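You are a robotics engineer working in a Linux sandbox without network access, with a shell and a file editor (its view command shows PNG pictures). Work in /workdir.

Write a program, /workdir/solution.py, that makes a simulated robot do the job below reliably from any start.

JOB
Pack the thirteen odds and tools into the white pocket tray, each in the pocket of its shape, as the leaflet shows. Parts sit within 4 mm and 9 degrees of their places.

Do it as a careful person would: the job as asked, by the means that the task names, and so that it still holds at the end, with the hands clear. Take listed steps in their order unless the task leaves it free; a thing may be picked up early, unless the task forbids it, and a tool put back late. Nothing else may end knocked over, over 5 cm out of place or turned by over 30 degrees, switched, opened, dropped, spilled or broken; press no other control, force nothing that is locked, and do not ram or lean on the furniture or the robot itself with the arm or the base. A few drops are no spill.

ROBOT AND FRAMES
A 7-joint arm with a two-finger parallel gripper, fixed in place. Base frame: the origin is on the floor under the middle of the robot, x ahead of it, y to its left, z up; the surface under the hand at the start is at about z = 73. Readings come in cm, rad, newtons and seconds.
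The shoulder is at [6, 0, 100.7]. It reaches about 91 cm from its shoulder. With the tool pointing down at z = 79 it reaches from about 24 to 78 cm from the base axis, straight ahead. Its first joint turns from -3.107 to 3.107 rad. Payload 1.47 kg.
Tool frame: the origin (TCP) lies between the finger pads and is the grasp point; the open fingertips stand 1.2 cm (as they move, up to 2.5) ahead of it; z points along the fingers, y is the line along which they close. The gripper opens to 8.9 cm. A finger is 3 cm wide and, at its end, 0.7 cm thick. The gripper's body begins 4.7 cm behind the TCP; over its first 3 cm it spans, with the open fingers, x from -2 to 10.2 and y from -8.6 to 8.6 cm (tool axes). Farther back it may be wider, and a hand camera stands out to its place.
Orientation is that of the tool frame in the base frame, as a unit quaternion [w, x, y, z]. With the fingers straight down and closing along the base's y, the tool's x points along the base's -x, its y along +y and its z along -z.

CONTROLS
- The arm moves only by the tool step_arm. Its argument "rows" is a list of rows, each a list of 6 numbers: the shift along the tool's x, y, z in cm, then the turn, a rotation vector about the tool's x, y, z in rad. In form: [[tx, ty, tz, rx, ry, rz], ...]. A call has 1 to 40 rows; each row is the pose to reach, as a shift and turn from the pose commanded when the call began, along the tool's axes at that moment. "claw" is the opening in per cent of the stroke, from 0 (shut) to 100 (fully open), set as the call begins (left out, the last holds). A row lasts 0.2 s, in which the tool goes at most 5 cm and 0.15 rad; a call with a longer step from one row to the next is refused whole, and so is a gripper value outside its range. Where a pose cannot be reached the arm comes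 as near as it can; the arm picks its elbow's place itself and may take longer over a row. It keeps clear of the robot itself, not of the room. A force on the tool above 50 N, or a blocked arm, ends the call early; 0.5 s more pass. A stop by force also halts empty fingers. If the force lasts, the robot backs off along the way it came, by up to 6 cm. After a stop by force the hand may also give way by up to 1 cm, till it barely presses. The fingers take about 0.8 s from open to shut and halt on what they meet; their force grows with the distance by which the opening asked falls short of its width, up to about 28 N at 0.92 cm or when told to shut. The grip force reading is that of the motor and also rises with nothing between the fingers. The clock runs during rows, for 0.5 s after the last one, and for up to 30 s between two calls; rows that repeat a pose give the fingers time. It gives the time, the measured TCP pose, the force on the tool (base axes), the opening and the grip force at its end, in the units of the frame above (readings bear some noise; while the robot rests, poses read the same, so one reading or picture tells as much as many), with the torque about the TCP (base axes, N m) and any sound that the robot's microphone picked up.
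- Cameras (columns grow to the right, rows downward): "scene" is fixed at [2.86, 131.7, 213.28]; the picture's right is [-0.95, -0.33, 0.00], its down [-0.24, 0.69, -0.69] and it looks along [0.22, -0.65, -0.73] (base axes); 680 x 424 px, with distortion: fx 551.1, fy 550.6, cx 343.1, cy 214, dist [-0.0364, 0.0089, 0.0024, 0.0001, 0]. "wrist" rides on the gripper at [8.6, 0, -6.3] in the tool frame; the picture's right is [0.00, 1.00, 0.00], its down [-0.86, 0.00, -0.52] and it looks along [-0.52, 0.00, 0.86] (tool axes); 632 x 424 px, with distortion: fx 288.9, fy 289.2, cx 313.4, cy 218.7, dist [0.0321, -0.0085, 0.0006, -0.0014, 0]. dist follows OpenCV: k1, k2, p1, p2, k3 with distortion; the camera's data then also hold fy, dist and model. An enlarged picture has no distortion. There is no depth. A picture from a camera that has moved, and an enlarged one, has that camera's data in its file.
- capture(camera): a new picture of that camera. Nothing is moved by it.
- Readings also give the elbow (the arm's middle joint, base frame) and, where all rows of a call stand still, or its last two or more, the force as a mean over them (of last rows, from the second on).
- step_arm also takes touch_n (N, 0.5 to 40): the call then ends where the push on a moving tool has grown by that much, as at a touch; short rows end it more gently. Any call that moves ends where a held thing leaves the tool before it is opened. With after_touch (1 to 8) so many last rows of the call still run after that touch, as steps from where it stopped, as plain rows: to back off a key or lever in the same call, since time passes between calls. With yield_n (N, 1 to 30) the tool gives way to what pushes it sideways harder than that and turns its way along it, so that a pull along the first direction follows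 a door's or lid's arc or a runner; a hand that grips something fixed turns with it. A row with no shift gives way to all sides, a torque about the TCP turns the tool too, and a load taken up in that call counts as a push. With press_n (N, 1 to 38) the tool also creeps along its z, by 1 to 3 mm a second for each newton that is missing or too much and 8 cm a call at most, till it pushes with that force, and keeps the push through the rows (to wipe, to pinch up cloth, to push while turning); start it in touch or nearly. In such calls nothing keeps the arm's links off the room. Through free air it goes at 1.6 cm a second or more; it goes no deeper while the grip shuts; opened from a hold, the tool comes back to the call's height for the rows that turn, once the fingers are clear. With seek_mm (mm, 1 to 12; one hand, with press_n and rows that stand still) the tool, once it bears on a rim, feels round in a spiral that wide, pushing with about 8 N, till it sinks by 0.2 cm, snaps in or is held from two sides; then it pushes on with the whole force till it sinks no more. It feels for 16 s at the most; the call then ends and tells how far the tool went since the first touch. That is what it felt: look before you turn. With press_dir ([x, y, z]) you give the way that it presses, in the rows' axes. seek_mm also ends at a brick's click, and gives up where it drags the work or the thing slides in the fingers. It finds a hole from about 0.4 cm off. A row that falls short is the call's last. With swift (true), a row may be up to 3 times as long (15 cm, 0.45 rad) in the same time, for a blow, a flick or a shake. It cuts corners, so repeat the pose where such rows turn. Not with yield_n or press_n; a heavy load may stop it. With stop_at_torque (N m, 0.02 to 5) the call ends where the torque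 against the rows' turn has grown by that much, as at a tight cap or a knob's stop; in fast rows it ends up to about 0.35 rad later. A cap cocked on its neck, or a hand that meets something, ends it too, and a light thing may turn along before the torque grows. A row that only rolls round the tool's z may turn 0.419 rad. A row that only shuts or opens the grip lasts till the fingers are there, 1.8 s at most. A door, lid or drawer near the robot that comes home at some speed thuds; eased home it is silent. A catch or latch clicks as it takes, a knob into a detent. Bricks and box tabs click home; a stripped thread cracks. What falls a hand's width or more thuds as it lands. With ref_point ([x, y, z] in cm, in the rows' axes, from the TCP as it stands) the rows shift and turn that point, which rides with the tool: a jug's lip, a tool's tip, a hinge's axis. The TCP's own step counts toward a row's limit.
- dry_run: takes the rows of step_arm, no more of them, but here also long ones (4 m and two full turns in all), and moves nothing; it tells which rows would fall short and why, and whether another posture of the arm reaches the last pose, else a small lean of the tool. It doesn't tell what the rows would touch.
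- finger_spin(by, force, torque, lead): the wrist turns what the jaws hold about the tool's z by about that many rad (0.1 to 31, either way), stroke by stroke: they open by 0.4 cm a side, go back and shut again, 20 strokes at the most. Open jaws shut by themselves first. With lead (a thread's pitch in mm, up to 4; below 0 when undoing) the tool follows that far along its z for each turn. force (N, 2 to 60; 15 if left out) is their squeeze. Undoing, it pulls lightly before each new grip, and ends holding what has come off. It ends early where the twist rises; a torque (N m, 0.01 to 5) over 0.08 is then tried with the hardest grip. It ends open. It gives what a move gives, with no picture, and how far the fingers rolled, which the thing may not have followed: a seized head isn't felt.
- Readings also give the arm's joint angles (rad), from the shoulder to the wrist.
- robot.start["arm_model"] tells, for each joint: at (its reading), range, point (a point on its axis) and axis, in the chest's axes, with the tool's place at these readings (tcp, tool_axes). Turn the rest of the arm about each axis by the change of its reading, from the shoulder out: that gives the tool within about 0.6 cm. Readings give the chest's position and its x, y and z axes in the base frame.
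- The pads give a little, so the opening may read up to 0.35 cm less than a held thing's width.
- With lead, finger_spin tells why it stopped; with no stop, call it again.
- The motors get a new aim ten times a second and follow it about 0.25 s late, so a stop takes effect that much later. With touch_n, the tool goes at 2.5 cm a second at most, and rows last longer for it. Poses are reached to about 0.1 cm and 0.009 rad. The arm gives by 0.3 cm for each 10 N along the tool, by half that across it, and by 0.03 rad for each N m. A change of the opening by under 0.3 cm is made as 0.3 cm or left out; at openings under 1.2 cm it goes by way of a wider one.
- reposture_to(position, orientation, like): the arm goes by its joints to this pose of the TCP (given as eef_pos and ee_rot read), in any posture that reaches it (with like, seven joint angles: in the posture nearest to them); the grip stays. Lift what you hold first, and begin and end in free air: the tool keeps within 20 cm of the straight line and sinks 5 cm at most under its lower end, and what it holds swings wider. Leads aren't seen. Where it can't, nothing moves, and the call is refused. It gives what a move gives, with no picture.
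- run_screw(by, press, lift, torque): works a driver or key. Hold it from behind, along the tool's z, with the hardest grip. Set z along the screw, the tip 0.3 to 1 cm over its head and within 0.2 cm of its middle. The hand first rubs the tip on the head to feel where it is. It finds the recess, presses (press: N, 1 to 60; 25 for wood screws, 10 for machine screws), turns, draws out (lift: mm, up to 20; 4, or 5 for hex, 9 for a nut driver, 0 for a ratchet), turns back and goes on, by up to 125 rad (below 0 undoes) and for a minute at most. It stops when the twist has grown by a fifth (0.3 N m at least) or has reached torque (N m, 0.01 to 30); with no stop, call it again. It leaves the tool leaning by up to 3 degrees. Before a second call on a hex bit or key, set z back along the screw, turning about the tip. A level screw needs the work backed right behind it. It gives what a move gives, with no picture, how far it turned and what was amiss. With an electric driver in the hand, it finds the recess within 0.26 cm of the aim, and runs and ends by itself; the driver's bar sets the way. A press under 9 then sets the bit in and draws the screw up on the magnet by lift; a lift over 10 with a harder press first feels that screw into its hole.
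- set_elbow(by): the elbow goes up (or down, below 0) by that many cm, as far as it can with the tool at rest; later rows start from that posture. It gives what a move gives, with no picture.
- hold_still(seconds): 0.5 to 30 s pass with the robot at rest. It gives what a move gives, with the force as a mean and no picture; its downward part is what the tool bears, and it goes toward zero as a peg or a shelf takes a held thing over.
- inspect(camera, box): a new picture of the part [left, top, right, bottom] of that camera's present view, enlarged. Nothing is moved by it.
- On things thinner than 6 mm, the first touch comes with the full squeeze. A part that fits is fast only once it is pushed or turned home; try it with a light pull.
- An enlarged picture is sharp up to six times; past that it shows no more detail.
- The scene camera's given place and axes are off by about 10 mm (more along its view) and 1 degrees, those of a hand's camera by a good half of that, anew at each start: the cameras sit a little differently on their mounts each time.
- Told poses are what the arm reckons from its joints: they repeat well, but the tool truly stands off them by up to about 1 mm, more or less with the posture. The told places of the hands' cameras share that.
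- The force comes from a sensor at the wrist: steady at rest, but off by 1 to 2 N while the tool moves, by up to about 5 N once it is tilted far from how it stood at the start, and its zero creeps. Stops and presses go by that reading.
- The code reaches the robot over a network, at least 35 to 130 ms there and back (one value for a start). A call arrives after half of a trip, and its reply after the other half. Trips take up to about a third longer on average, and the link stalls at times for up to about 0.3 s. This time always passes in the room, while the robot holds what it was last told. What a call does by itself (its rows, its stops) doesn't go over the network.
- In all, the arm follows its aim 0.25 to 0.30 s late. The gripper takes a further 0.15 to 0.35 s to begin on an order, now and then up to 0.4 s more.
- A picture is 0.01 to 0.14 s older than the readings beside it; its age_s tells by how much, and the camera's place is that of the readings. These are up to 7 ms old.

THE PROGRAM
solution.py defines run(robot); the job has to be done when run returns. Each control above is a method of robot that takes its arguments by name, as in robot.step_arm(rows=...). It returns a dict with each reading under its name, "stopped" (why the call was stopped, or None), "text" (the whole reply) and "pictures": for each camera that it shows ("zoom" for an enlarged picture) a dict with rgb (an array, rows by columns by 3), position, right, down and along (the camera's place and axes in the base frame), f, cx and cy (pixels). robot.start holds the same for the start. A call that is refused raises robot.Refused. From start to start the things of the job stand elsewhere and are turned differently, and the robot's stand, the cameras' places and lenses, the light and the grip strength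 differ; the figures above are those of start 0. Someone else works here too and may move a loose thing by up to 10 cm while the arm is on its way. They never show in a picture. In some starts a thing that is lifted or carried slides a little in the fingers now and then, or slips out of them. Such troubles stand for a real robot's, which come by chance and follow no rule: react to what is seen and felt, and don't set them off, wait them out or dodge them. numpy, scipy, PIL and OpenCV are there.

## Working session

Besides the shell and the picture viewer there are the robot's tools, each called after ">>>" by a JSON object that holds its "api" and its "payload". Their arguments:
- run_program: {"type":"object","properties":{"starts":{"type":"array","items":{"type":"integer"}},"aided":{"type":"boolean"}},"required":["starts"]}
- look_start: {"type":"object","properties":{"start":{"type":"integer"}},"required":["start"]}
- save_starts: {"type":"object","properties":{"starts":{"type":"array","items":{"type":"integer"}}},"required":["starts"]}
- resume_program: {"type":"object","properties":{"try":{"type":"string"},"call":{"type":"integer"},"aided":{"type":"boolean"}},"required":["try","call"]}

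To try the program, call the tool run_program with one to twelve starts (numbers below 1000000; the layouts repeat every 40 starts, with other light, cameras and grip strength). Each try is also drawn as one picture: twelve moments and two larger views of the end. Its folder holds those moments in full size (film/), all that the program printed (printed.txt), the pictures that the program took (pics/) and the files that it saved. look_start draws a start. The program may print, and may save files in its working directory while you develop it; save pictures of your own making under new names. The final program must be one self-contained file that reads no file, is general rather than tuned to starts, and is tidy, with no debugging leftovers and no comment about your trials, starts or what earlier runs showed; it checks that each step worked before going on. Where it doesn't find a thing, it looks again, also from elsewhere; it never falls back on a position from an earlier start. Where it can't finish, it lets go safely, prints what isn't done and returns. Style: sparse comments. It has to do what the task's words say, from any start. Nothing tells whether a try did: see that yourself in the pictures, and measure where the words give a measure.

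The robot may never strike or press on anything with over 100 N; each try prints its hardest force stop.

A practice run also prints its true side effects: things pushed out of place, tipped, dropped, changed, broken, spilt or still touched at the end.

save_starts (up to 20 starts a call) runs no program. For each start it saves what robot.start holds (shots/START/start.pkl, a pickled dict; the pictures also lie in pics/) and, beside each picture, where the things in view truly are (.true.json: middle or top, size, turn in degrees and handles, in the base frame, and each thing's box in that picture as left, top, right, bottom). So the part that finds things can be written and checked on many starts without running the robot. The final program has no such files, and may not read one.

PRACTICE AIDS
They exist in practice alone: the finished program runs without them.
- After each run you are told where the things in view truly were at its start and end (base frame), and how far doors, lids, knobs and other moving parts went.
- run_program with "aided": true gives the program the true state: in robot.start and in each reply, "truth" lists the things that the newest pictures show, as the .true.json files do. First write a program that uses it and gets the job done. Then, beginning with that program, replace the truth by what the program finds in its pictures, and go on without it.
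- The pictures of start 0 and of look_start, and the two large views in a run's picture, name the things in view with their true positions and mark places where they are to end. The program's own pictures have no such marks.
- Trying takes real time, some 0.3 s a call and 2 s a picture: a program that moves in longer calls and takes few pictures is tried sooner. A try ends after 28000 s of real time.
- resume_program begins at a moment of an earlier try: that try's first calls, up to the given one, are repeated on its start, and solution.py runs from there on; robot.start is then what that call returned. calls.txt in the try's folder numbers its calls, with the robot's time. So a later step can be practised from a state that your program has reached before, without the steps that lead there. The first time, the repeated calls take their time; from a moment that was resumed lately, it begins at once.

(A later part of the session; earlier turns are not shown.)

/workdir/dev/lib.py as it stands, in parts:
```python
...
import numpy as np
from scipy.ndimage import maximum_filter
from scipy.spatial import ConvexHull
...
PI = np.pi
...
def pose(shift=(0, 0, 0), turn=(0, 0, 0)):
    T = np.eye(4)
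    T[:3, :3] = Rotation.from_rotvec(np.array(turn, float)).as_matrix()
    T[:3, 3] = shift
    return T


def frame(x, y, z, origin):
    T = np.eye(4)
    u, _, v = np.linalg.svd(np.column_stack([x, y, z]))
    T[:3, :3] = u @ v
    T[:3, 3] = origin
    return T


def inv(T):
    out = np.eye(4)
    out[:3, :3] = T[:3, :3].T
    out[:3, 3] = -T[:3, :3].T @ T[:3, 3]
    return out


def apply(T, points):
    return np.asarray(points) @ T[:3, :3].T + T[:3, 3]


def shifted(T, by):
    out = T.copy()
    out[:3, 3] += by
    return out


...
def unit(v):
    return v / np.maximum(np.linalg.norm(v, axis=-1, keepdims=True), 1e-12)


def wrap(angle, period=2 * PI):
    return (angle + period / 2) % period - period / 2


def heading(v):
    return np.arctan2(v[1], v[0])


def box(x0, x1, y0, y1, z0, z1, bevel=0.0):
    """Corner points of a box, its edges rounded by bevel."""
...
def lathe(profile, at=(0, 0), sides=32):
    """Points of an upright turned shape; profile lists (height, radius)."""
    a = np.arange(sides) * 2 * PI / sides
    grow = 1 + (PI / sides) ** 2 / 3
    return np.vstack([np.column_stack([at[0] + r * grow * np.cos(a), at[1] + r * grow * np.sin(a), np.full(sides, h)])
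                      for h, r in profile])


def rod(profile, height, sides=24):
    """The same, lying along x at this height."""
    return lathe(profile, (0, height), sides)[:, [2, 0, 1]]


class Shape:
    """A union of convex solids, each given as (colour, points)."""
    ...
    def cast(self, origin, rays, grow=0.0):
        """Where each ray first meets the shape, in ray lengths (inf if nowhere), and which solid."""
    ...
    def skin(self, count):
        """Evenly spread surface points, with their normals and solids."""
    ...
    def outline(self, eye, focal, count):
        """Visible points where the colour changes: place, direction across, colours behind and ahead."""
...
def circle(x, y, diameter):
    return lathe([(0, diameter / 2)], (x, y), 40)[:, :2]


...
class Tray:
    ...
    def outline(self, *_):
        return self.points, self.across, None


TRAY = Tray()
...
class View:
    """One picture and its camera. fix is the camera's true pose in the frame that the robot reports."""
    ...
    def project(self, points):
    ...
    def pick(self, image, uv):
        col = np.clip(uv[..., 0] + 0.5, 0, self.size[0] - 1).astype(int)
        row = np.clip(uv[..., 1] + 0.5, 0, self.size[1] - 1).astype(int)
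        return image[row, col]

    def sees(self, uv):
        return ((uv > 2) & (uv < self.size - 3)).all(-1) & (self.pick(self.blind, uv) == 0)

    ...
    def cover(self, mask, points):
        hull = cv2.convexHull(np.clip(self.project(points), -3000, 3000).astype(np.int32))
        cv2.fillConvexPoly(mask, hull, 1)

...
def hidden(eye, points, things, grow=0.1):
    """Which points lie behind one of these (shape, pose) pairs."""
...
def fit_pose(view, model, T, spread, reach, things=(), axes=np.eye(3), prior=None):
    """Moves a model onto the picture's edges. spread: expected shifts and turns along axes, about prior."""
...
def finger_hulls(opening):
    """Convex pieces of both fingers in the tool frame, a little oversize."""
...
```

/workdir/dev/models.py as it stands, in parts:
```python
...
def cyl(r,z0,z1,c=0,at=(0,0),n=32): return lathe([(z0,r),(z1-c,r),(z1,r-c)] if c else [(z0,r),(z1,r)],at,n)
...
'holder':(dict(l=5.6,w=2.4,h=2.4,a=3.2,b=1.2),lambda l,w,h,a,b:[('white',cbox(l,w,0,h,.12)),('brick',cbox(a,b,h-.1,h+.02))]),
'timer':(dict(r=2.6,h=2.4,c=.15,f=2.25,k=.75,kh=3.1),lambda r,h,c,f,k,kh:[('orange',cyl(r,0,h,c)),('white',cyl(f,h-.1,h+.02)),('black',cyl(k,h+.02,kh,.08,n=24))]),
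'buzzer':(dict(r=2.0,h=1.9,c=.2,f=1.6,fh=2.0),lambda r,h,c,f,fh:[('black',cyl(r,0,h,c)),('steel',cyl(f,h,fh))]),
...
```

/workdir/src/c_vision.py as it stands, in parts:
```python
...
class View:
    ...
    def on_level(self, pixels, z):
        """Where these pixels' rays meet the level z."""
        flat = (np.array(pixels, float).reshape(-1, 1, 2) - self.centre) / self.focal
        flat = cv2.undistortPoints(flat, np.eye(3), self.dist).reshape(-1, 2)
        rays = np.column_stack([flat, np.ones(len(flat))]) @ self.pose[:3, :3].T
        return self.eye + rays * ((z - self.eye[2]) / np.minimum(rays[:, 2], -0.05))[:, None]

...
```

```bash
cd /workdir && cat > dev/t_cal.py <<'E'
import sys,pickle,glob; sys.path.insert(0,'dev')
from lib import *
from scipy.optimize import least_squares
np.set_printoptions(suppress=True,linewidth=200,precision=3)
MOUNT=frame([0,1,0],[-.856,0,-.517],[-.517,0,.856],[8.6,0,-6.3])
corners=np.array([[x,y,2.2] for x in(-15,15) for y in(-10.5,10.5)])
out={}
for s in (0,1,2,6,7,8,16,23,30,33,36,39):
    V=pickle.load(open(f'runs/008_start{s}/views.pkl','rb'))[:8]
    tr=[t for t in V[0]['truth'] if 'tray' in t['name']][0]
    T0=pose([*tr['centre'][:2],73],[0,0,np.radians(tr['yaw'])])
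    C=[];use=[]
    for v in V:
        w=View(v)
        for h in finger_hulls(v['open']): w.cover(w.blind,apply(v['tool'],h))
        f=fit_pose(w,TRAY,T0,(2,2,2,.03,.03,.05),.9); f=fit_pose(w,TRAY,f.T,(2,2,2,.03,.03,.05),.2)
        if f.support>.7 and f.seen>200: C.append(inv(w.told)@f.T); use.append((w.told,v['tool']@MOUNT,v['aim']@MOUNT))
    for src in range(3):
        def res(x): 
            T=apply(T0@pose(x[6:9],(0,0,x[9])),corners)
            return np.concatenate([(apply(u[src]@pose(x[:3],x[3:6])@c,corners)-T).ravel() for u,c in zip(use,C)])
        r=least_squares(res,np.zeros(10))
        print(s,src,len(C),r.x,'rms',np.sqrt((r.fun.reshape(-1,3)**2).mean(0)))
        if src==0: out[s]=pose(r.x[:3],r.x[3:6])
pickle.dump(out,open('dev/fix008.pkl','wb'))
E
time python dev/t_cal.py
```

```text
0 0 8 [-0.013 -0.017 -1.392 -0.    -0.006 -0.004 -0.098  0.098  0.042 -0.005] rms [0.011 0.011 0.04 ]
0 1 8 [-0.031 -0.023 -1.399  0.001 -0.005 -0.004 -0.068 -0.045  0.067 -0.003] rms [0.017 0.022 0.026]
0 2 8 [-0.054  0.035 -1.611 -0.002 -0.004 -0.001 -0.084 -0.087  0.277 -0.006] rms [0.051 0.052 0.062]
1 0 8 [-0.104  0.247  0.011  0.003 -0.008  0.005 -0.031 -0.123 -0.024 -0.   ] rms [0.014 0.017 0.021]
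1 1 8 [-0.121  0.228  0.037  0.002 -0.007  0.005 -0.025 -0.058 -0.049  0.001] rms [0.02  0.023 0.03 ]
1 2 8 [-0.153  0.26  -0.084  0.002 -0.006  0.003 -0.036 -0.093  0.061  0.003] rms [0.042 0.046 0.051]
2 0 8 [-0.257 -0.087  0.069 -0.005 -0.003  0.005  0.023  0.09  -0.031 -0.002] rms [0.014 0.022 0.029]
2 1 8 [-0.231 -0.111  0.046 -0.006 -0.004  0.003  0.103  0.021  0.01  -0.001] rms [0.016 0.021 0.023]
2 2 8 [-0.19  -0.042 -0.062 -0.005 -0.005  0.005  0.089  0.025  0.13  -0.002] rms [0.072 0.069 0.045]
6 0 8 [-0.291 -0.05  -1.361 -0.006  0.    -0.018 -0.008  0.054 -0.049 -0.005] rms [0.016 0.013 0.026]
6 1 8 [-0.271 -0.055 -1.381 -0.007 -0.001 -0.015 -0.    -0.084 -0.02  -0.006] rms [0.019 0.02  0.026]
6 2 8 [-0.322 -0.035 -1.434 -0.006  0.001 -0.015 -0.02  -0.074  0.072 -0.007] rms [0.055 0.035 0.057]
7 0 8 [-0.162 -0.359  0.653  0.005  0.004 -0.003  0.05  -0.097  0.001  0.008] rms [0.01  0.019 0.035]
7 1 8 [-0.167 -0.338  0.589  0.006  0.005 -0.003 -0.022 -0.025  0.061  0.008] rms [0.023 0.021 0.03 ]
7 2 8 [-0.172 -0.315  0.428  0.004  0.005 -0.001 -0.027 -0.016  0.219  0.008] rms [0.066 0.048 0.076]
8 0 8 [-0.305  0.084  0.503 -0.001 -0.002 -0.014  0.006 -0.105 -0.001 -0.   ] rms [0.015 0.013 0.019]
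8 1 8 [-0.312  0.089  0.456 -0.001 -0.002 -0.014 -0.012 -0.018  0.073 -0.   ] rms [0.015 0.021 0.018]
8 2 8 [-0.308  0.086  0.419 -0.002 -0.001 -0.017 -0.001 -0.04   0.087  0.003] rms [0.064 0.054 0.052]
16 0 8 [-0.182  0.172  0.348  0.008 -0.002  0.007 -0.05  -0.147  0.003 -0.003] rms [0.012 0.012 0.016]
16 1 8 [-0.166  0.183  0.311  0.008 -0.003  0.005 -0.044 -0.091  0.046 -0.001] rms [0.017 0.018 0.024]
16 2 8 [-0.168  0.234  0.132  0.007 -0.002  0.007 -0.003 -0.038  0.209 -0.005] rms [0.04  0.056 0.032]
23 0 8 [ 0.28   0.347  0.937  0.002  0.003  0.012 -0.066  0.045 -0.083 -0.004] rms [0.011 0.016 0.026]
23 1 8 [ 0.279  0.342  0.884  0.002  0.003  0.012 -0.035  0.017 -0.022 -0.005] rms [0.017 0.02  0.022]
23 2 8 [ 0.253  0.414  0.666 -0.     0.005  0.01  -0.031  0.04   0.207 -0.002] rms [0.05  0.063 0.048]
30 0 8 [ 0.147 -0.051 -0.299  0.007 -0.005 -0.002 -0.051 -0.109 -0.019 -0.008] rms [0.017 0.017 0.023]
30 1 8 [ 0.155 -0.059 -0.328  0.007 -0.006 -0.001  0.011 -0.03   0.037 -0.008] rms [0.016 0.029 0.027]
30 2 8 [ 0.171  0.012 -0.474  0.007 -0.006 -0.    -0.011 -0.005  0.175 -0.008] rms [0.061 0.055 0.04 ]
33 0 8 [ 0.014 -0.196 -0.163  0.004 -0.    -0.005  0.063 -0.057  0.028 -0.001] rms [0.01  0.028 0.025]
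33 1 8 [ 0.017 -0.21  -0.185  0.004 -0.    -0.007  0.023  0.021  0.066 -0.   ] rms [0.018 0.027 0.031]
33 2 8 [ 0.035 -0.2   -0.261  0.002 -0.001 -0.006  0.011  0.041  0.128 -0.001] rms [0.06  0.06  0.044]
36 0 8 [-0.015  0.106 -0.535 -0.005  0.007 -0.002 -0.042  0.085  0.08  -0.   ] rms [0.009 0.015 0.023]
36 1 8 [ 0.013  0.09  -0.609 -0.006  0.006 -0.003  0.012  0.032  0.156  0.   ] rms [0.016 0.03  0.032]
36 2 8 [-0.013  0.094 -0.619 -0.007  0.007 -0.006 -0.015  0.05   0.166  0.002] rms [0.056 0.061 0.052]
39 0 8 [-0.423 -0.273 -0.989 -0.002 -0.002 -0.007 -0.111  0.082  0.012  0.   ] rms [0.014 0.014 0.013]
39 1 8 [-0.415 -0.318 -0.96  -0.004 -0.002 -0.007 -0.04   0.035 -0.008 -0.001] rms [0.021 0.023 0.023]
39 2 8 [-0.443 -0.233 -1.124 -0.002 -0.001 -0.008 -0.016 -0.001  0.134  0.002] rms [0.053 0.047 0.063]
real	0m5.970s
user	0m5.542s
sys	0m0.250s
```

```bash
cd /workdir
cat > src/b_parts.py <<'E'


# ---------------------------------------------------------------- the parts

def block(length, width, z0, z1, bevel=0.0):
    return box(-length / 2, length / 2, -width / 2, width / 2, z0, z1, bevel)


def drum(radius, z0, z1, chamfer=0.0, at=(0, 0), sides=32):
    top = [(z1 - chamfer, radius), (z1, radius - chamfer)] if chamfer else [(z1, radius)]
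    return lathe([(z0, radius)] + top, at, sides)


def ring(radius, z, count, at=(0, 0), turn=0.0):
    a = np.arange(count) * 2 * PI / count + turn
    return np.column_stack([at[0] + radius * np.cos(a), at[1] + radius * np.sin(a), np.full(count, z)])


class Part(Shape):
    """Its frame lies in the middle of its underside, x along its length.

    kind: "rod" lies along x, "drum" stands along z, "block" has flat sides. body: the box that the fingers may take.
    marks: pairs of points that differ in colour, which tell how it is turned; they repeat so many times a turn.
    """

    def __init__(self, kind, solids, body, depth, marks=None, repeats=0):
        super().__init__(solids)
        self.kind, self.depth, self.marks, self.repeats = kind, depth, marks, repeats
        self.body = np.array(body, float).reshape(3, 2)
        self.turns = {"drum": 0, "block": 2}[kind] if self.radius < 5 else 1
        self.surface = self.skin(700)


SCREWDRIVER = Part("rod", [("green", rod([(-7.5, 0.9), (-7.17, 1.2), (-0.3, 1.2), (0.5, 0.7)], 1.2)),
                           ("steel", rod([(0.5, 0.24), (6.5, 0.24), (7.45, 0.08)], 1.2, 12))],
                   (-6.0, -0.4, -1.2, 1.2, 0, 2.4), 1.0)
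BRUSH = Part("block", [("red", box(-6.35, 0.2, -0.8, 0.8, 0.3, 1.5, 0.3)),
                       ("red", box(-0.25, 1.1, -1.24, 1.24, 0.18, 1.62, 0.25)),
                       ("steel", box(0.83, 3.42, -1.28, 1.28, 0.14, 1.66, 0.05)),
                       ("black", box(3.42, 6.4, -1.2, 1.2, 0.17, 1.63))],
             (-0.2, 3.0, -1.3, 1.3, 0.1, 1.7), 1.0)
MARKER = Part("rod", [("white", rod([(-6.0, 0.76), (-5.82, 0.94), (2.25, 0.94)], 0.95)),
                      ("blue", rod([(-5.57, 0.955), (-4.58, 0.955)], 0.95)),
                      ("blue", rod([(2.25, 0.98), (5.9, 0.98), (6.03, 0.86)], 0.95))],
              (-2.5, 2.5, -0.95, 0.95, 0, 1.9), 1.0)
FUSE_HOLDER = Part("block", [("white", block(5.6, 2.4, 0, 2.38, 0.12)), ("brick", block(3.2, 1.2, 2.3, 2.4))],
                   (-2.8, 2.8, -1.2, 1.2, 0, 2.4), 1.0)
TIMER = Part("drum", [("orange", drum(2.6, 0, 2.4, 0.15)), ("white", drum(2.25, 2.3, 2.42)),
                      ("black", drum(0.78, 2.42, 3.1, 0.08, sides=24))],
             (-2.6, 2.6, -2.6, 2.6, 0, 2.3), 1.0,
             marks=(ring(1.85, 2.42, 12), ring(1.85, 2.42, 12, turn=PI / 12)), repeats=12)
BUZZER = Part("drum", [("black", drum(2.0, 0, 2.0, 0.1)), ("steel", drum(1.66, 2.0, 2.1))],
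              (-2, 2, -2, 2, 0, 1.9), 1.0)
CHARGER = Part("block", [("white", block(4.8, 3.6, 0, 2.8, 0.3)), ("black", block(1.3, 0.6, 2.7, 2.81))],
               (-2.4, 2.4, -1.8, 1.8, 0.2, 2.6), 1.0,
               marks=(box(-0.3, 0.3, -0.15, -0.1, 2.81, 2.81), box(-0.3, 0.3, 0.1, 0.15, 2.81, 2.81)), repeats=1)
TRANSFORMER = Part("block", [("iron", block(3.97, 2.97, 0, 3.02)), ("yellow", block(2.6, 3.0, 2.5, 3.5, 0.4))],
                   (-2, 2, -1.5, 1.5, 0, 3.0), 1.0)
BOTTLE = Part("block", [("wine", block(4.2, 2.2, 0, 5.0, 0.25)), ("gold", drum(0.8, 5.0, 6.8, 0.08, sides=24))],
              (-2.1, 2.1, -1.1, 1.1, 0.2, 4.8), 1.8)
BATTERY = Part("block", [("teal", block(2.58, 1.68, 0, 3.5, 0.12)),
                         ("copper", np.vstack([block(2.6, 1.7, 3.25, 4.55, 0.12), block(2.56, 1.66, 3.25, 3.3)])),
                         ("steel", drum(0.35, 4.55, 4.82, at=(0.64, 0), sides=12)),
                         ("steel", drum(0.28, 4.55, 4.82, at=(-0.64, 0), sides=12))],
               (-1.3, 1.3, -0.85, 0.85, 0.1, 4.4), 1.8,
               marks=(ring(0.3, 4.8, 12, (0.64, 0)), ring(0.55, 4.55, 12, (0.64, 0))), repeats=1)
CAPACITOR = Part("drum", [("navy", drum(1.25, 0, 4.18, 0.13)), ("steel", drum(0.93, 4.1, 4.2))],
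                 (-1.25, 1.25, -1.25, 1.25, 0, 4.0), 1.8,
                 marks=(box(-0.5, 0.5, 0, 0, 4.3, 4.5), box(-0.5, 0.5, -0.2, 0.2, 4.3, 4.5)), repeats=2)
MOTOR = Part("drum", [("black", drum(1.6, 0, 0.76)), ("can", drum(1.6, 0.76, 3.8, 0.14)),
                      ("can", drum(0.15, 3.8, 4.7, sides=8)), ("gold", drum(0.44, 4.7, 5.28, 0.05, sides=12))],
             (-1.6, 1.6, -1.6, 1.6, 0, 3.6), 1.8)

# The leaflet's steps: name, part, and its pocket's x, y and turn on the tray.
STEPS = [("screwdriver", SCREWDRIVER, -6, -8.2, 0), ("brush", BRUSH, 7, -4, 0), ("marker", MARKER, -7.5, -4, 0),
         ("fuse holder", FUSE_HOLDER, 9.5, -8.2, 0), ("timer", TIMER, -10.8, 1.2, 0), ("buzzer", BUZZER, -3.5, 1.2, 0),
         ("charger", CHARGER, 4, 1.2, 0), ("transformer", TRANSFORMER, 11.2, 1.2, 0), ("bottle", BOTTLE, -11, 7.4, 0),
         ("battery", BATTERY, -5.2, 7.4, PI / 2), ("first capacitor", CAPACITOR, 0, 7.4, 0),
         ("second capacitor", CAPACITOR, 5.2, 7.4, 0), ("motor", MOTOR, 11.2, 7.4, 0)]
E
cat > src/b_zcolours.py <<'E'


# ---------------------------------------------------------------- colours

SWATCHES = {c: "808080" for c in 'green steel black red white blue brick orange yellow iron wine gold teal copper navy can'.split()}
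COLOURS = list(SWATCHES)
CELLS = (14, 30, 30)


def colour_place(rgb):
    """Brightness and two hues, on scales where one unit is about as telling everywhere."""
    log = np.log(rgb + np.float32(15))
    bright = np.log(rgb.mean(-1) + np.float32(10)) * 4 - 9
    return [bright] + [np.arcsinh((log[..., k] - log[..., 1]) / 0.15) * 4 + 15 for k in (0, 2)]


def colour_cell(rgb):
    return np.ravel_multi_index([v.astype(np.int32) for v in colour_place(rgb)], CELLS, mode="clip")


def blur_cells(share, width=(0.7, 0.7, 0.7)):
    return gaussian_filter(share.reshape(CELLS), width, mode="constant").ravel()


def likelihood(swatches):
    rgb = np.array([list(bytes.fromhex(word)) for word in swatches.split()], np.float32)
    share = np.bincount(colour_cell(rgb), minlength=np.prod(CELLS)) / len(rgb)
    return 0.8 * blur_cells(share, (1.2, 1.1, 1.1)) + 0.2 * blur_cells(share, (2.0, 2.2, 2.2))


PALETTE = np.array([likelihood(swatches) for swatches in SWATCHES.values()])
E
sed -i 's/^from scipy.ndimage import maximum_filter/from scipy.ndimage import gaussian_filter, maximum_filter\nfrom scipy.optimize import least_squares/' src/a_geom.py
cat > build.sh <<'E'
#!/bin/sh
cd /workdir && cat src/*.py > dev/lib.py
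[ "$1" = sol ] && cp dev/lib.py solution.py
exit 0
E
chmod +x build.sh && ./build.sh
cat > dev/data.py <<'E'
import sys,pickle,glob,json; sys.path.insert(0,'/workdir/dev')
from lib import *
np.set_printoptions(suppress=True,linewidth=200,precision=3)
NAMES={'green screwdriver':SCREWDRIVER,'short red brush':BRUSH,'blue marker':MARKER,'porcelain fuse holder':FUSE_HOLDER,'orange timer':TIMER,'round black buzzer':BUZZER,'white phone charger':CHARGER,'yellow transformer':TRANSFORMER,'dark red scent bottle':BOTTLE,'teal block battery':BATTERY,'tall blue capacitor':CAPACITOR,'round silver motor':MOTOR}
NAME={v:k.split()[-1] for k,v in NAMES.items()}
def tpose(t): return pose([*t['centre'][:2],t['foot_top_z'][0]],[0,0,np.radians(t['yaw'])])
def layout(s):
    out={}
    for f in glob.glob(f'/workdir/shots/{s%40}/pics/*.true.json'):
        for t in json.load(open(f))['things']: out[(t['name'],round(t['centre'][0]),round(t['centre'][1]))]=t
    return list(out.values())
S8=(0,1,2,6,7,8,16,23,30,33,36,39)
def views008(s):
    fix=pickle.load(open('/workdir/dev/fix008.pkl','rb'))[s]
    out=[]
    V=pickle.load(open(f'/workdir/runs/008_start{s}/views.pkl','rb'))[:8]
    for v in V:
        w=View(v,fix)
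        for h in finger_hulls(v['open']): w.cover(w.blind,apply(v['tool'],h))
        out.append(w)
    tr={}
    for v in V:
        for t in v['truth']: tr[(t['name'],round(t['centre'][0]),round(t['centre'][1]))]=t
    return out,list(tr.values())
def zooms0():
    he=pickle.load(open('/workdir/dev/he0.pkl','rb'))
    return [(View(v,pose(he[:3],he[3:6])),v['truth']) for v in pickle.load(open('/workdir/dev/views0.pkl','rb')) if v['name'] in NAMES]
def draw(im,w,P,T,col=(255,0,255),k=1):
    uv=w.project(apply(T,P.outline(apply(inv(T),w.eye),w.f*k,300)[0]))
    for p in uv: cv2.circle(im,tuple((((p+.5)*k-.5)*16).astype(int)),10,col,-1,cv2.LINE_AA,4)
E
cat > dev/palette.py <<'E'
from data import *
from scipy.cluster.vq import kmeans2
px={c:[] for c in COLOURS}
rng=np.random.default_rng(0)
def take(w,P,T,others,n):
    pts,nor,sol=P.skin(3000); eye=apply(inv(T),w.eye)
    ok=(((eye-pts)*nor).sum(1)>0)
    pts,nor,sol=pts[ok],nor[ok],sol[ok]
    ok=rng.random(len(pts))<(unit(eye-pts)*nor).sum(1)
    pts,sol=pts[ok],sol[ok]
    W=apply(T,pts);uv=w.project(W);ok=w.sees(uv)&~hidden(w.eye,W,others,.3)
    m=max(.1,1.0*np.linalg.norm(eye)/w.f)
    col=np.array([COLOURS.index(c) for c in P.colours]+[-1])
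    for d in ([0,0,0],[m,0,0],[-m,0,0],[0,m,0],[0,-m,0]):
        t,k=P.cast(eye,pts+np.array(d)@w.pose[:3,:3].T@T[:3,:3]-eye); ok&=np.isfinite(t)&(col[k]==col[sol])
    rgb=w.pick(w.smooth,uv[ok]);sol=sol[ok]
    for k in set(sol):
        r=rgb[sol==k]; px[P.colours[k]].append(r[rng.permutation(len(r))[:n]])
for s in S8:
    W,tr=views008(s); th=[(NAMES[t['name']],tpose(t)) for t in tr if t['name'] in NAMES]
    for w in W:
        for P,T in th: take(w,P,T,[o for o in th if o[1] is not T],40)
for w,t in zooms0(): take(w,NAMES[t['name']],tpose(t),[],60)
out={};sw=[]
for c in COLOURS:
    X=np.vstack(px[c]);F=np.column_stack(colour_place(X)).astype(float)
    best=min((kmeans2(F,8,minit='++',seed=i) for i in range(5)),key=lambda r:((F-r[0][r[1]])**2).sum())
    cs=[(np.median(X[best[1]==k],0),(best[1]==k).mean()) for k in range(8) if (best[1]==k).mean()>.03]
    cs.sort(key=lambda a:a[0].sum())
    out[c]=' '.join('%02x%02x%02x'%tuple(a.round().astype(int)) for a,_ in cs)
    print(c,len(X),[round(b,2) for _,b in cs])
    row=np.zeros((30,8*60,3),np.uint8)
    for i,(a,b) in enumerate(cs): row[:,60*i:60*i+58]=a[::-1]
    sw.append(row)
cv2.imwrite('dev/a.png',np.vstack(sw))
import re
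src=open('src/b_zcolours.py').read()
txt='SWATCHES = {\n'+''.join(f'    "{c}": "{v}",\n' for c,v in out.items())+'}\nCOLOURS'
open('src/b_zcolours.py','w').write(re.sub(r'SWATCHES = .*?\nCOLOURS',txt,src,1,flags=re.S))
E
sed -i 's/(b\[k\] - a\[k\]) \* along/&/' src/a_geom.py; time python dev/palette.py && ./build.sh && sed -n 3,26p src/b_zcolours.py
```

```text
green 2232 [np.float64(0.05), np.float64(0.08), np.float64(0.13), np.float64(0.25), np.float64(0.28), np.float64(0.15)]
steel 9541 [np.float64(0.07), np.float64(0.2), np.float64(0.08), np.float64(0.25), np.float64(0.11), np.float64(0.27)]
black 6730 [np.float64(0.17), np.float64(0.16), np.float64(0.23), np.float64(0.13), np.float64(0.08), np.float64(0.17), np.float64(0.04)]
red 3604 [np.float64(0.05), np.float64(0.06), np.float64(0.1), np.float64(0.04), np.float64(0.32), np.float64(0.25), np.float64(0.18)]
white 8931 [np.float64(0.04), np.float64(0.04), np.float64(0.12), np.float64(0.11), np.float64(0.09), np.float64(0.36), np.float64(0.24)]
blue 3686 [np.float64(0.06), np.float64(0.03), np.float64(0.17), np.float64(0.25), np.float64(0.24), np.float64(0.17), np.float64(0.06)]
brick 1611 [np.float64(0.21), np.float64(0.13), np.float64(0.07), np.float64(0.31), np.float64(0.17), np.float64(0.06)]
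orange 2250 [np.float64(0.19), np.float64(0.31), np.float64(0.08), np.float64(0.19), np.float64(0.14), np.float64(0.07)]
yellow 2628 [np.float64(0.06), np.float64(0.11), np.float64(0.2), np.float64(0.28), np.float64(0.27), np.float64(0.03)]
iron 3032 [np.float64(0.21), np.float64(0.19), np.float64(0.11), np.float64(0.17), np.float64(0.05), np.float64(0.09), np.float64(0.16)]
wine 2503 [np.float64(0.2), np.float64(0.17), np.float64(0.19), np.float64(0.1), np.float64(0.16), np.float64(0.09), np.float64(0.06)]
gold 2473 [np.float64(0.08), np.float64(0.16), np.float64(0.16), np.float64(0.24), np.float64(0.2), np.float64(0.11), np.float64(0.04)]
teal 2243 [np.float64(0.13), np.float64(0.21), np.float64(0.12), np.float64(0.17), np.float64(0.2), np.float64(0.06), np.float64(0.09)]
copper 1805 [np.float64(0.27), np.float64(0.11), np.float64(0.05), np.float64(0.17), np.float64(0.19), np.float64(0.16)]
navy 4467 [np.float64(0.23), np.float64(0.11), np.float64(0.24), np.float64(0.13), np.float64(0.1), np.float64(0.05), np.float64(0.09), np.float64(0.04)]
can 2312 [np.float64(0.2), np.float64(0.03), np.float64(0.14), np.float64(0.08), np.float64(0.04), np.float64(0.18), np.float64(0.07), np.float64(0.26)]
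# ---------------------------------------------------------------- colours

SWATCHES = {
    "green": "0e1e11 153c1c 1f5c2b 368343 4fa15d 6db974",
    "steel": "4c564c 838587 8c8583 898982 a5acb8 d4d5d3",
    "black": "0a0b0a 0e130f 1d1c1a 1b1d1e 262d26 3c3a38 4a5164",
    "red": "4c1414 5d0f16 9d232d 78413e dc2e40 e23a47 db4851",
    "white": "404436 484e46 656759 86887c bdc5c9 eae5d6 f3f5f1",
    "blue": "0f2144 1f2f49 1d3a79 254fa9 325fbb 466abd 566fb5",
    "brick": "73392f 7e4843 7c4f4e 8f5145 8b554c 9e776c",
    "orange": "46240e 61300f 583920 b05d1f cf7d42 de9d71",
    "yellow": "94791b bea337 dcb326 ebc93b f7d554 fde667",
    "iron": "1c1e1b 22221e 252a2a 282c25 4a493c 4c4b49 7c7975",
    "wine": "3c1315 341a16 431c1a 3e2a23 59191f 7a2f32 b38481",
    "gold": "542814 553a1a 574920 886d35 b29858 f2f19d eeeece",
    "teal": "0b2220 0b2728 122924 0f3637 153c39 25362e 27463f",
    "copper": "472810 432c19 4a402c 783f1e b87140 db9865",
    "navy": "0e141f 141b22 141c2f 1c2533 222d2f 313e38 29314f 545a68",
    "can": "3d4a41 425350 495848 4c564d 656557 81817c 878c93 d7d8d5",
}
COLOURS = list(SWATCHES)
CELLS = (14, 30, 30)

/workdir/dev/palette.py:39: DeprecationWarning: 'count' is passed as positional argument
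  open('src/b_zcolours.py','w').write(re.sub(r'SWATCHES = .*?\nCOLOURS',txt,src,1,flags=re.S))

real	0m7.603s
user	0m13.591s
sys	0m0.587s
```

View /workdir/dev/a.png

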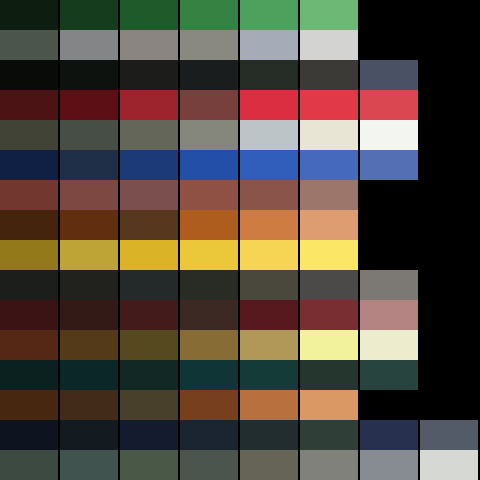

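```bash
cd /workdir && python - <<'E'
s=open('src/b_parts.py').read()
s=s.replace('''        self.surface = self.skin(700)
''','''        points, normals, solid = self.skin(900)
        colour = np.array([COLOURS.index(c) for c in self.colours])[solid]
        share = np.sqrt(np.bincount(colour).astype(float) + 1e-9)
        keep = np.arange(len(points)) * 0.618034 % 1 < 260 / (share.sum() * share[colour])
        self.surface = points[keep], normals[keep], colour[keep]
        self.key = COLOURS.index(key)
        self.key_point = points[colour == self.key].mean(0)
        self.key_size = np.sort(np.ptp(points[colour == self.key], axis=0))[1]

    def resting(self, turn, place):
        """Its pose when turned so and set down on this place."""
        T = pose(turn=turn)
        return shifted(T, place - np.r_[apply(T, self.middle)[:2], apply(T, self.points)[:, 2].min()])

    def tumbles(self):
        """The ways that it can lie after a fall, as turns."""
        sides = [(PI / 2, 0, 0), (-PI / 2, 0, 0), (0, PI / 2, 0), (0, -PI / 2, 0), (PI, 0, 0)]
        return {0: sides[::4], 1: sides[:2] * (self.kind == "block"), 2: sides}[self.turns]
''')
s=s.replace('def __init__(self, kind, solids,','def __init__(self, kind, key, solids,')
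for n,k in dict(SCREWDRIVER='green',BRUSH='red',MARKER='white',FUSE_HOLDER='white',TIMER='orange',BUZZER='steel',CHARGER='white',TRANSFORMER='yellow',BOTTLE='wine',BATTERY='copper',CAPACITOR='navy',MOTOR='can').items():
    import re
    s=re.sub(n+r' = Part\("(\w+)", ',n+r' = Part("\1", "%s", '%k,s)
open('src/b_parts.py','w').write(s)
E
mv src/b_zcolours.py src/b_colours.py; sed -i 's/b_zcolours/b_colours/g' dev/palette.py
cat > src/c_zfind.py <<'E'


# ---------------------------------------------------------------- finding parts

def colour_votes(view, part, T, shifts, mask):
    """For each shift in the picture and each point of the part's near side: the odds of its colour there."""
    points, normals, colour = part.surface
    facing = (unit(apply(inv(T), view.eye) - points) * normals).sum(1)
    keep = facing > 0.15
    uv = view.project(apply(T, points[keep])) + shifts[:, None]
    seen = view.sees(uv) & (view.pick(mask, uv) == 0)
    votes = np.zeros(seen.shape, np.float32)
    for c in set(colour[keep]):
        own = colour[keep] == c
        votes[:, own] = view.pick(view.odds(c), uv[:, own])
    return votes * seen, seen, facing[keep], colour[keep]


def judge(view, part, fit, mask):
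    """Rates a fit by its outline and its colours, from 0 to 1."""
    votes, seen, facing, colour = colour_votes(view, part, fit.T, np.zeros((1, 2)), mask)
    weight = facing * seen[0]
    agree = np.clip(votes[0] / 2 + 0.75, 0, 1)
    each = [(agree @ (weight * (colour == c)) + 2) / (weight[colour == c].sum() + 2) for c in set(colour)]
    fit.visible = weight.sum() / facing.sum()
    fit.colour = (agree @ weight / max(weight.sum(), 1), min(each), votes[0] @ weight / max(weight.sum(), 1))
    fit.rating = fit.support * np.sqrt(fit.colour[0] * fit.colour[1]) * min(1.0, fit.visible / 0.6)
    return fit


def seeds(view, part, level, mask, near, count):
    """Pixels where a patch of the part's key colour lies beside its other colours."""
    scale = view.f / np.linalg.norm(view.on_level([view.centre], level)[0] - view.eye)
    free = (mask == 0) & (view.blind == 0)

    def patches(colour, size):
        odds = np.clip(view.odds(colour), 0, 3) * free
        size = max(0.7, size * scale)
        return cv2.GaussianBlur(odds, (0, 0), size), cv2.blur(odds, (int(size * 14) | 1,) * 2)

    own, around = patches(part.key, 0.25 * part.key_size)
    peaks = (own == maximum_filter(own, int(2 * scale) | 1)) & (own > 0.3)
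    score = own - around
    for colour in set(part.surface[2]) - {part.key}:
        own, around = patches(colour, 0.15)
        score += 0.7 * maximum_filter(own - around, int(2 * part.radius * scale) | 1)
    pixels = np.argwhere(peaks)[np.argsort(-score[peaks])][:300, ::-1]
    if near is not None and len(pixels):
        pixels = pixels[np.linalg.norm((view.on_level(pixels, level + 1.5) - near[0])[:, :2], axis=1) < near[1]]
    return pixels[:count]


def search(view, part, level, things, near=None, tumbles=((0, 0, 0),), count=5):
    """Fits of the part lying on this level, best first. near: a place and how far from it to look."""
    mask = np.zeros_like(view.blind)
    for shape, T in things:
        view.cover(mask, apply(T, shape.points))
    steps = np.array(list(itertools.product(range(-3, 4), repeat=2))) / 3
    guesses = []
    for pixel, tumble in itertools.product(seeds(view, part, level, mask, near, count), tumbles):
        lying = part.resting(tumble, np.array([0, 0, level]))
        height = apply(lying, part.key_point)[2]
        spot = view.on_level([pixel], height)[0]
        span = view.f / np.linalg.norm(spot - view.eye) * part.radius * 0.45
        yaws = np.linspace(0, 2 * PI, 24 if any(tumble) else (1, 36, 24)[part.turns], endpoint=False)
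        tries = []
        for yaw in yaws[:12] if part.turns == 2 and not any(tumble) else yaws:
            T = pose(turn=(0, 0, yaw)) @ lying
            tries.append(slide(view, part, shifted(T, spot - apply(T, part.key_point)), steps * span, mask))
        score, T = max(tries, key=lambda t: t[0])
        middle = apply(T, part.middle)
        turns = np.linspace(-0.12, 0.12, 5) if len(yaws) > 1 else [0]
        guesses.append(max((slide(view, part, pose(middle, (0, 0, yaw)) @ shifted(T, -middle), steps * span / 3, mask)
                            for yaw in turns), key=lambda t: t[0]))
    guesses.sort(key=lambda g: -g[0])
    fits = [judge(view, part, fit_pose(view, part, T, (1, 1, 0.05, 0.01, 0.01, 0.3), 0.5, things), mask)
            for score, T in guesses[:4] if score > 0]
    return sorted(fits, key=lambda fit: -fit.rating)


def slide(view, part, T, shifts, mask):
    votes, _, facing, _ = colour_votes(view, part, T, shifts, mask)
    score = votes @ facing / facing.sum()
    middle = apply(T, part.middle)
    moved = view.on_level([view.project(middle) + shifts[score.argmax()]], middle[2])[0]
    return score.max(), shifted(T, moved - middle)
E
./build.sh
cat > dev/t_find.py <<'E'
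from data import *
import time
res=[];t0=time.time();n=0
for s in S8 if len(sys.argv)<2 else map(int,sys.argv[1:]):
    W,tr=views008(s); th=[(NAMES[t['name']],tpose(t)) for t in tr if t['name'] in NAMES]
    tray=tpose([t for t in tr if 'tray' in t['name']][0])
    things=[(Shape([('white',block(30.8,21.8,0,2.2))]),tray)]
    for vi,w in enumerate(W[:4]):
        for P in NAME:
            fits=search(w,P,73,things);n+=1
            truths=[T for Q,T in th if Q is P]
            got=set()
            for f in fits:
                e=[np.linalg.norm(apply(f.T,P.middle)-apply(T,P.middle)) for T in truths];k=int(np.argmin(e))
                dy=wrap(heading(f.T[:3,0])-heading(truths[k][:3,0]),2*PI/P.turns) if P.turns else 0
                ok=e[k]<.5 and abs(dy)<.15
                if ok and k in got: continue
                if ok: got.add(k)
                res.append((s,vi,NAME[P],ok,e[k],dy,f.rating,f.support,*f.colour,f.visible,w.project(apply(f.T,P.middle)).round()))
            for k,T in enumerate(truths):
                vis=w.sees(w.project(apply(T,P.surface[0]))).mean()
                if k not in got and vis>.8: print('missed',s,vi,NAME[P],round(vis,2),w.project(apply(T,P.middle)).round(),round(judge(w,P,fit_pose(w,P,T,(1,1,.05,.01,.01,.3),.3),w.blind).rating,2))
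print((time.time()-t0)/n)
for nm in NAME.values():
    good=np.array([r[4:12] for r in res if r[2]==nm and r[3] and r[11]>.8]);bad=sorted([r for r in res if r[2]==nm and not r[3]],key=lambda r:-r[6])
    print(nm,len(good),'err',np.percentile(good[:,0],[50,100]),'rating',np.percentile(good[:,2],[0,10,50]),'sup',np.percentile(good[:,3],[0,50]),'odds',np.percentile(good[:,6],[0,50]))
    for r in bad[:3]: print('     ',r[:2],np.array(r[4:12]),r[12])
E
python dev/t_find.py
```

```text
missed 0 0 marker 1.0 [178.  72.] 0.76
missed 0 0 buzzer 1.0 [577. 202.] 0.72
missed 0 0 battery 0.98 [ 28. 176.] 0.52
missed 0 0 motor 1.0 [ 45. 266.] 0.36
missed 0 1 marker 1.0 [455. 136.] 0.68
missed 0 1 motor 1.0 [248. 229.] 0.32
missed 0 2 capacitor 1.0 [261. 211.] 0.3
missed 1 0 marker 1.0 [159. 191.] 0.68
missed 1 0 holder 1.0 [536. 251.] 0.81
missed 1 0 charger 0.96 [123. 355.] 0.65
missed 1 0 bottle 0.97 [ 33. 370.] 0.81
missed 1 1 marker 1.0 [371. 165.] 0.67
missed 1 3 timer 0.85 [ 33. 148.] 0.43
missed 2 0 holder 1.0 [398.  64.] 0.78
missed 6 0 buzzer 1.0 [486. 275.] 0.66
missed 6 0 motor 1.0 [ 99. 255.] 0.67
missed 6 1 charger 1.0 [579. 137.] 0.72
missed 6 1 motor 0.93 [292. 242.] 0.61
missed 6 2 charger 0.84 [ 18. 148.] 0.66
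missed 6 2 bottle 1.0 [ 68. 135.] 0.86
missed 6 3 charger 0.82 [139. 349.] 0.62
missed 7 0 marker 1.0 [133. 112.] 0.81
missed 7 0 buzzer 1.0 [504. 336.] 0.66
missed 7 0 motor 1.0 [ 80. 206.] 0.59
missed 7 1 marker 1.0 [410.  92.] 0.66
missed 7 1 charger 1.0 [374. 199.] 0.56
missed 7 1 motor 1.0 [327. 150.] 0.44
missed 7 2 capacitor 1.0 [350. 180.] 0.32
missed 7 3 charger 1.0 [534. 307.] 0.73
missed 8 0 screwdriver 1.0 [121. 212.] 0.68
missed 8 0 marker 1.0 [306.  99.] 0.61
missed 8 0 buzzer 1.0 [472. 199.] 0.69
missed 8 0 charger 1.0 [ 82. 275.] 0.63
missed 8 0 motor 1.0 [125. 137.] 0.6
missed 8 1 charger 1.0 [276. 224.] 0.6
missed 8 1 capacitor 0.89 [265. 277.] 0.3
missed 8 1 motor 1.0 [387. 131.] 0.38
missed 8 2 timer 1.0 [135. 139.] 0.27
missed 8 3 charger 1.0 [565. 353.] 0.53
missed 16 0 marker 1.0 [293.  73.] 0.8
missed 16 0 holder 0.88 [615. 228.] 0.83
missed 16 2 marker 0.85 [ 29. 201.] 0.69
missed 16 2 holder 1.0 [383. 165.] 0.81
missed 16 2 timer 1.0 [303. 186.] 0.22
missed 16 2 capacitor 1.0 [268. 219.] 0.35
missed 23 0 timer 1.0 [506. 230.] 0.31
missed 23 0 buzzer 1.0 [596. 269.] 0.69
missed 23 1 marker 1.0 [357. 152.] 0.79
missed 23 2 timer 1.0 [285. 187.] 0.13
missed 30 0 holder 1.0 [560. 176.] 0.5
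missed 30 0 timer 1.0 [432. 145.] 0.14
missed 30 0 charger 1.0 [ 36. 358.] 0.4
missed 30 1 charger 1.0 [209. 277.] 0.27
missed 30 2 timer 1.0 [205. 176.] 0.14
missed 33 0 timer 1.0 [569. 293.] 0.41
missed 33 0 buzzer 1.0 [564. 200.] 0.64
missed 33 1 marker 0.95 [352. 230.] 0.61
missed 33 2 capacitor 1.0 [363. 187.] 0.4
missed 36 0 marker 1.0 [ 41. 178.] 0.63
missed 36 0 timer 1.0 [551. 212.] 0.37
missed 36 0 motor 1.0 [103. 188.] 0.63
missed 36 1 marker 1.0 [309. 102.] 0.71
missed 36 2 capacitor 1.0 [240. 198.] 0.31
missed 39 0 timer 1.0 [571. 274.] 0.35
missed 39 1 marker 0.9 [292. 236.] 0.77
missed 39 2 timer 1.0 [349. 187.] 0.13
0.08275683513946003
screwdriver 21 err [0.186 0.272] rating [0.555 0.59  0.649] sup [0.615 0.709] odds [1.927 2.329]
      (6, 2) [98.94  -2.965  0.586  0.758  0.97   0.616  1.185  0.723] [487.   9.]
      (16, 2) [92.128 -0.972  0.348  0.362  0.961  0.963  1.18   0.677] [473.   5.]
      (16, 2) [80.484  0.491  0.347  0.455  0.929  0.629  1.371  0.736] [377.  14.]
brush 24 err [0.199 0.318] rating [0.543 0.609 0.707] sup [0.695 0.774] odds [1.62  2.172]
      (39, 1) [ 7.126 -3.124  0.396  0.803  1.     1.     2.995  0.295] [638. 423.]
      (39, 1) [42.243 -2.183  0.205  0.385  0.702  0.499  0.955  0.541] [614.  99.]
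      (6, 1) [21.558  2.799  0.195  0.416  0.971  0.974  2.418  0.289] [639. 196.]
marker 11 err [0.102 0.186] rating [0.49  0.503 0.717] sup [0.634 0.831] odds [0.8   1.362]
      (30, 3) [ 2.478 -3.133  0.432  0.753  0.716  0.709  0.137  0.483] [588.  24.]
      (7, 0) [1.441 0.006 0.358 0.566 0.656 0.611 0.127 1.   ] [123. 107.]
      (8, 2) [ 0.582 -0.012  0.346  0.455  0.774  0.746  0.608  0.871] [ 37. 199.]
holder 14 err [0.099 0.169] rating [0.507 0.627 0.764] sup [0.725 0.895] odds [1.151 1.498]
      (23, 2) [0.718 0.006 0.516 0.714 0.729 0.715 0.858 1.   ] [255. 110.]
      (23, 2) [0.719 0.005 0.515 0.714 0.729 0.715 0.86  1.   ] [255. 110.]
      (33, 0) [ 0.905 -0.011  0.486  0.639  0.783  0.74   0.886  1.   ] [466. 292.]
timer 8 err [0.107 0.194] rating [0.15  0.232 0.305] sup [0.377 0.582] odds [0.074 0.219]
      (2, 3) [67.926  0.     0.049  0.256  0.464  0.539 -0.142  0.232] [499. 377.]
      (33, 3) [66.415  0.     0.004  0.031  0.538  0.616  0.227  0.129] [648. 304.]
buzzer 15 err [0.136 0.283] rating [0.575 0.591 0.744] sup [0.681 0.81 ] odds [0.561 1.477]
      (7, 1) [45.422  0.     0.319  0.567  0.971  0.967  1.853  0.349] [309. 355.]
      (1, 2) [52.216  0.     0.307  0.492  0.973  0.966  2.068  0.385] [326. 348.]
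      (39, 2) [31.959  0.     0.279  0.543  0.986  0.984  2.281  0.313] [331. 356.]
charger 10 err [0.139 0.224] rating [0.62  0.634 0.645] sup [0.845 0.925] odds [0.42  0.674]
      (8, 0) [21.641  1.002  0.482  0.702  1.     1.     2.176  0.412] [  0. 135.]
      (6, 0) [66.232 -0.493  0.409  0.629  1.     1.     1.742  0.39 ] [632. 335.]
      (39, 2) [39.136  1.264  0.406  0.427  0.951  0.953  0.901  0.609] [ 8. 45.]
transformer 21 err [0.113 0.18 ] rating [0.616 0.625 0.716] sup [0.75  0.843] odds [2.068 2.306]
      (1, 3) [35.383  1.493  0.225  0.391  0.716  0.462  0.663  0.767] [137. 350.]
      (33, 3) [42.307 -0.783  0.213  0.318  0.899  0.847  1.286  0.462] [136. 380.]
      (33, 0) [40.553 -0.594  0.191  0.434  0.708  0.422  0.294  0.482] [269.   4.]
bottle 19 err [0.114 0.238] rating [0.576 0.641 0.759] sup [0.69  0.796] odds [1.809 2.428]
      (6, 2) [0.134 0.191 0.68  0.727 0.943 0.928 2.545 1.   ] [ 68. 134.]
      (1, 0) [0.242 0.205 0.64  0.69  0.937 0.917 2.488 0.982] [ 31. 370.]
      (33, 0) [0.226 0.786 0.627 0.675 0.931 0.927 2.517 0.706] [ 16. 342.]
battery 16 err [0.151 0.281] rating [0.343 0.373 0.57 ] sup [0.556 0.764] odds [1.111 1.868]
      (0, 0) [ 0.143 -0.178  0.511  0.687  0.862  0.641  1.884  0.99 ] [ 27. 175.]
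      (33, 3) [ 0.662 -1.378  0.398  0.482  0.885  0.771  2.106  0.611] [613. 292.]
      (1, 3) [0.402 1.006 0.16  0.402 0.71  0.559 1.205 0.379] [630. 264.]
capacitor 35 err [0.15  0.468] rating [0.227 0.428 0.56 ] sup [0.438 0.757] odds [-0.25   0.878]
      (0, 2) [0.806 0.    0.19  0.244 0.814 0.747 0.884 1.   ] [267. 211.]
      (2, 3) [32.736  0.     0.185  0.568  0.819  0.836  0.44   0.236] [233. 337.]
      (33, 2) [0.983 0.    0.175 0.295 0.744 0.476 0.332 1.   ] [357. 190.]
motor 12 err [0.121 0.219] rating [0.438 0.484 0.591] sup [0.66  0.763] odds [-0.077  0.76 ]
      (2, 0) [48.431  0.     0.368  0.53   0.731  0.697  0.188  0.583] [259.   6.]
      (7, 1) [41.356  0.     0.295  0.461  0.716  0.714  0.126  0.537] [630.  68.]
      (33, 0) [44.474  0.     0.293  0.437  0.689  0.695 -0.108  0.581] [238.   5.]
```

```bash
cd /workdir && sed -i "s/^'timer':(dict(r=2.6,h=2.4,c=.15,f=2.25,k=.75,kh=3.1)/'timer':(dict(r=2.6,h=2.6,c=.15,f=2.25,k=.7,kh=3.1)/" dev/models.py && python dev/fitdims.py timer && sed -i "s/h=2.6,c=.15,f=2.25,k=.7,kh=3.1/h=2.5,c=.1,f=2.3,k=.75,kh=3.1/" dev/models.py && python dev/fitdims.py timer && cat > dev/t.py <<'E'
from data import *
tiles=[]
for w,t in zooms0():
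    if 'timer' in t['name']:
        f=fit_pose(w,TIMER,tpose(t),(.3,.3,.05,.005,.005,.1),.3)
        im=np.ascontiguousarray(w.rgb[:,:,::-1]);draw(im,w,TIMER,f.T);tiles.append(im);print(f.support,f.T[:3,3],t['centre'])
cv2.imwrite('dev/a.jpg',np.hstack(tiles[:3]))
E
python dev/t.py
```

```text
timer {'r': 2.571, 'h': 2.288, 'c': 0.307, 'f': 2.331, 'k': 0.761, 'kh': 2.913} res 0.0219 mean [-0.05  0.12 -0.01] sd [0.06 0.05 0.02]
timer {'r': 2.521, 'h': 2.265, 'c': 0.199, 'f': 2.336, 'k': 0.779, 'kh': 2.87} res 0.0231 mean [-0.04  0.11 -0.01] sd [0.05 0.05 0.01]
0.6253594650176664 [31.355 -2.464 72.957] [31.1, -2.7, 74.5]
0.6625686701470317 [31.347 -2.644 72.959] [31.1, -2.7, 74.5]
0.9019564247877643 [31.28  -2.608 72.955] [31.1, -2.7, 74.5]
0.8557582309657006 [31.27  -2.674 72.939] [31.1, -2.7, 74.5]
0.7207371018396034 [31.35  -2.661 72.972] [31.1, -2.7, 74.5]
0.621996595075993 [31.368 -2.463 72.961] [31.1, -2.7, 74.5]
0.5488054197230442 [31.367 -2.516 72.956] [31.1, -2.7, 74.5]
0.5733546453468218 [31.274 -2.583 72.961] [31.1, -2.7, 74.5]
0.6345436093211383 [31.261 -2.524 72.96 ] [31.1, -2.7, 74.5]
0.6857895435580804 [31.313 -2.549 72.954] [31.1, -2.7, 74.5]
```

View /workdir/dev/a.jpg

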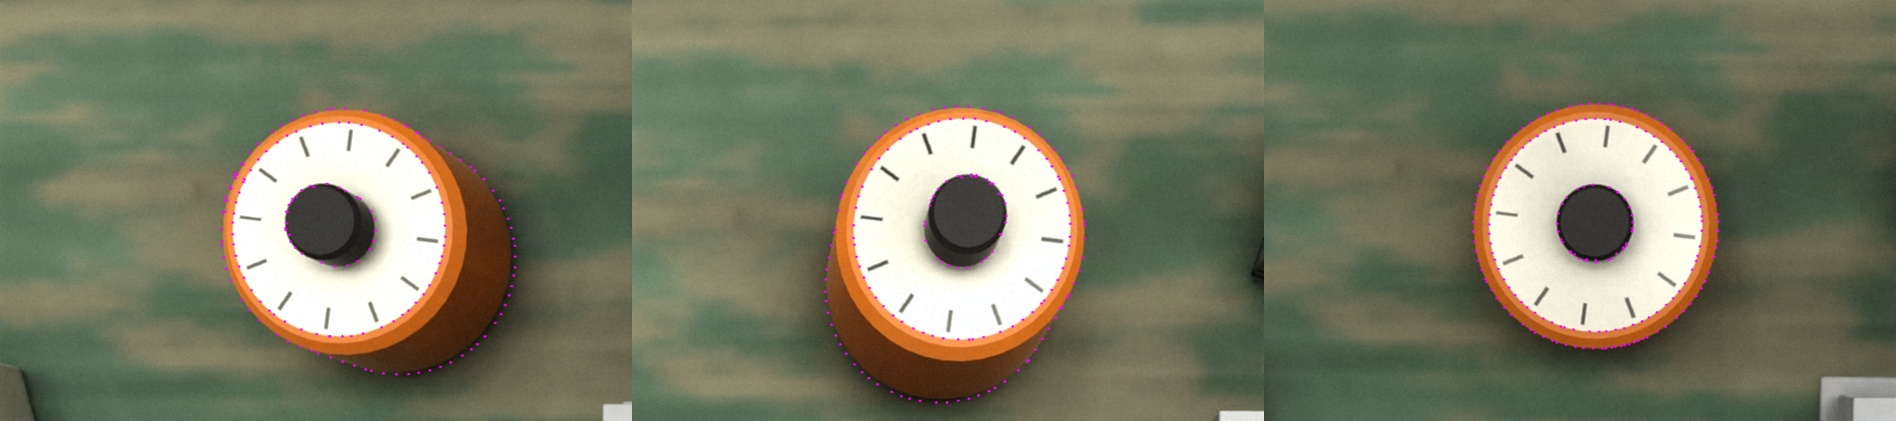

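```bash
cd /workdir && python - <<'E'
s=open('dev/models.py').read()
import re
s=re.sub(r"'timer':.*\n","""'timer':(dict(r=2.6,rb=2.35,hb=.3,h=2.3,c=.25,rt=2.4,f=2.3,fh=2.33,k=.78,kh=3.0),lambda r,rb,hb,h,c,rt,f,fh,k,kh:[('orange',lathe([(0,rb),(hb,r),(h-c,r),(h,rt)])),('white',cyl(f,h-.1,fh)),('black',cyl(k,fh,kh,.08,n=24))]),\n""",s)
open('dev/models.py','w').write(s)
E
python dev/fitdims.py timer; python - <<'E'
import cv2
a=cv2.imread('/workdir/dev/a.jpg');cv2.imwrite('/workdir/dev/a.jpg',cv2.resize(a[:,:948],None,fx=2,fy=2,interpolation=cv2.INTER_CUBIC))
E
```

```text
timer {'r': 2.551, 'rb': 2.35, 'hb': 0.21, 'h': 2.081, 'c': 0.074, 'rt': 2.512, 'f': 2.343, 'fh': 2.223, 'k': 0.787, 'kh': 2.847} res 0.0207 mean [-0.04  0.12 -0.01] sd [0.06 0.06 0.03]
```

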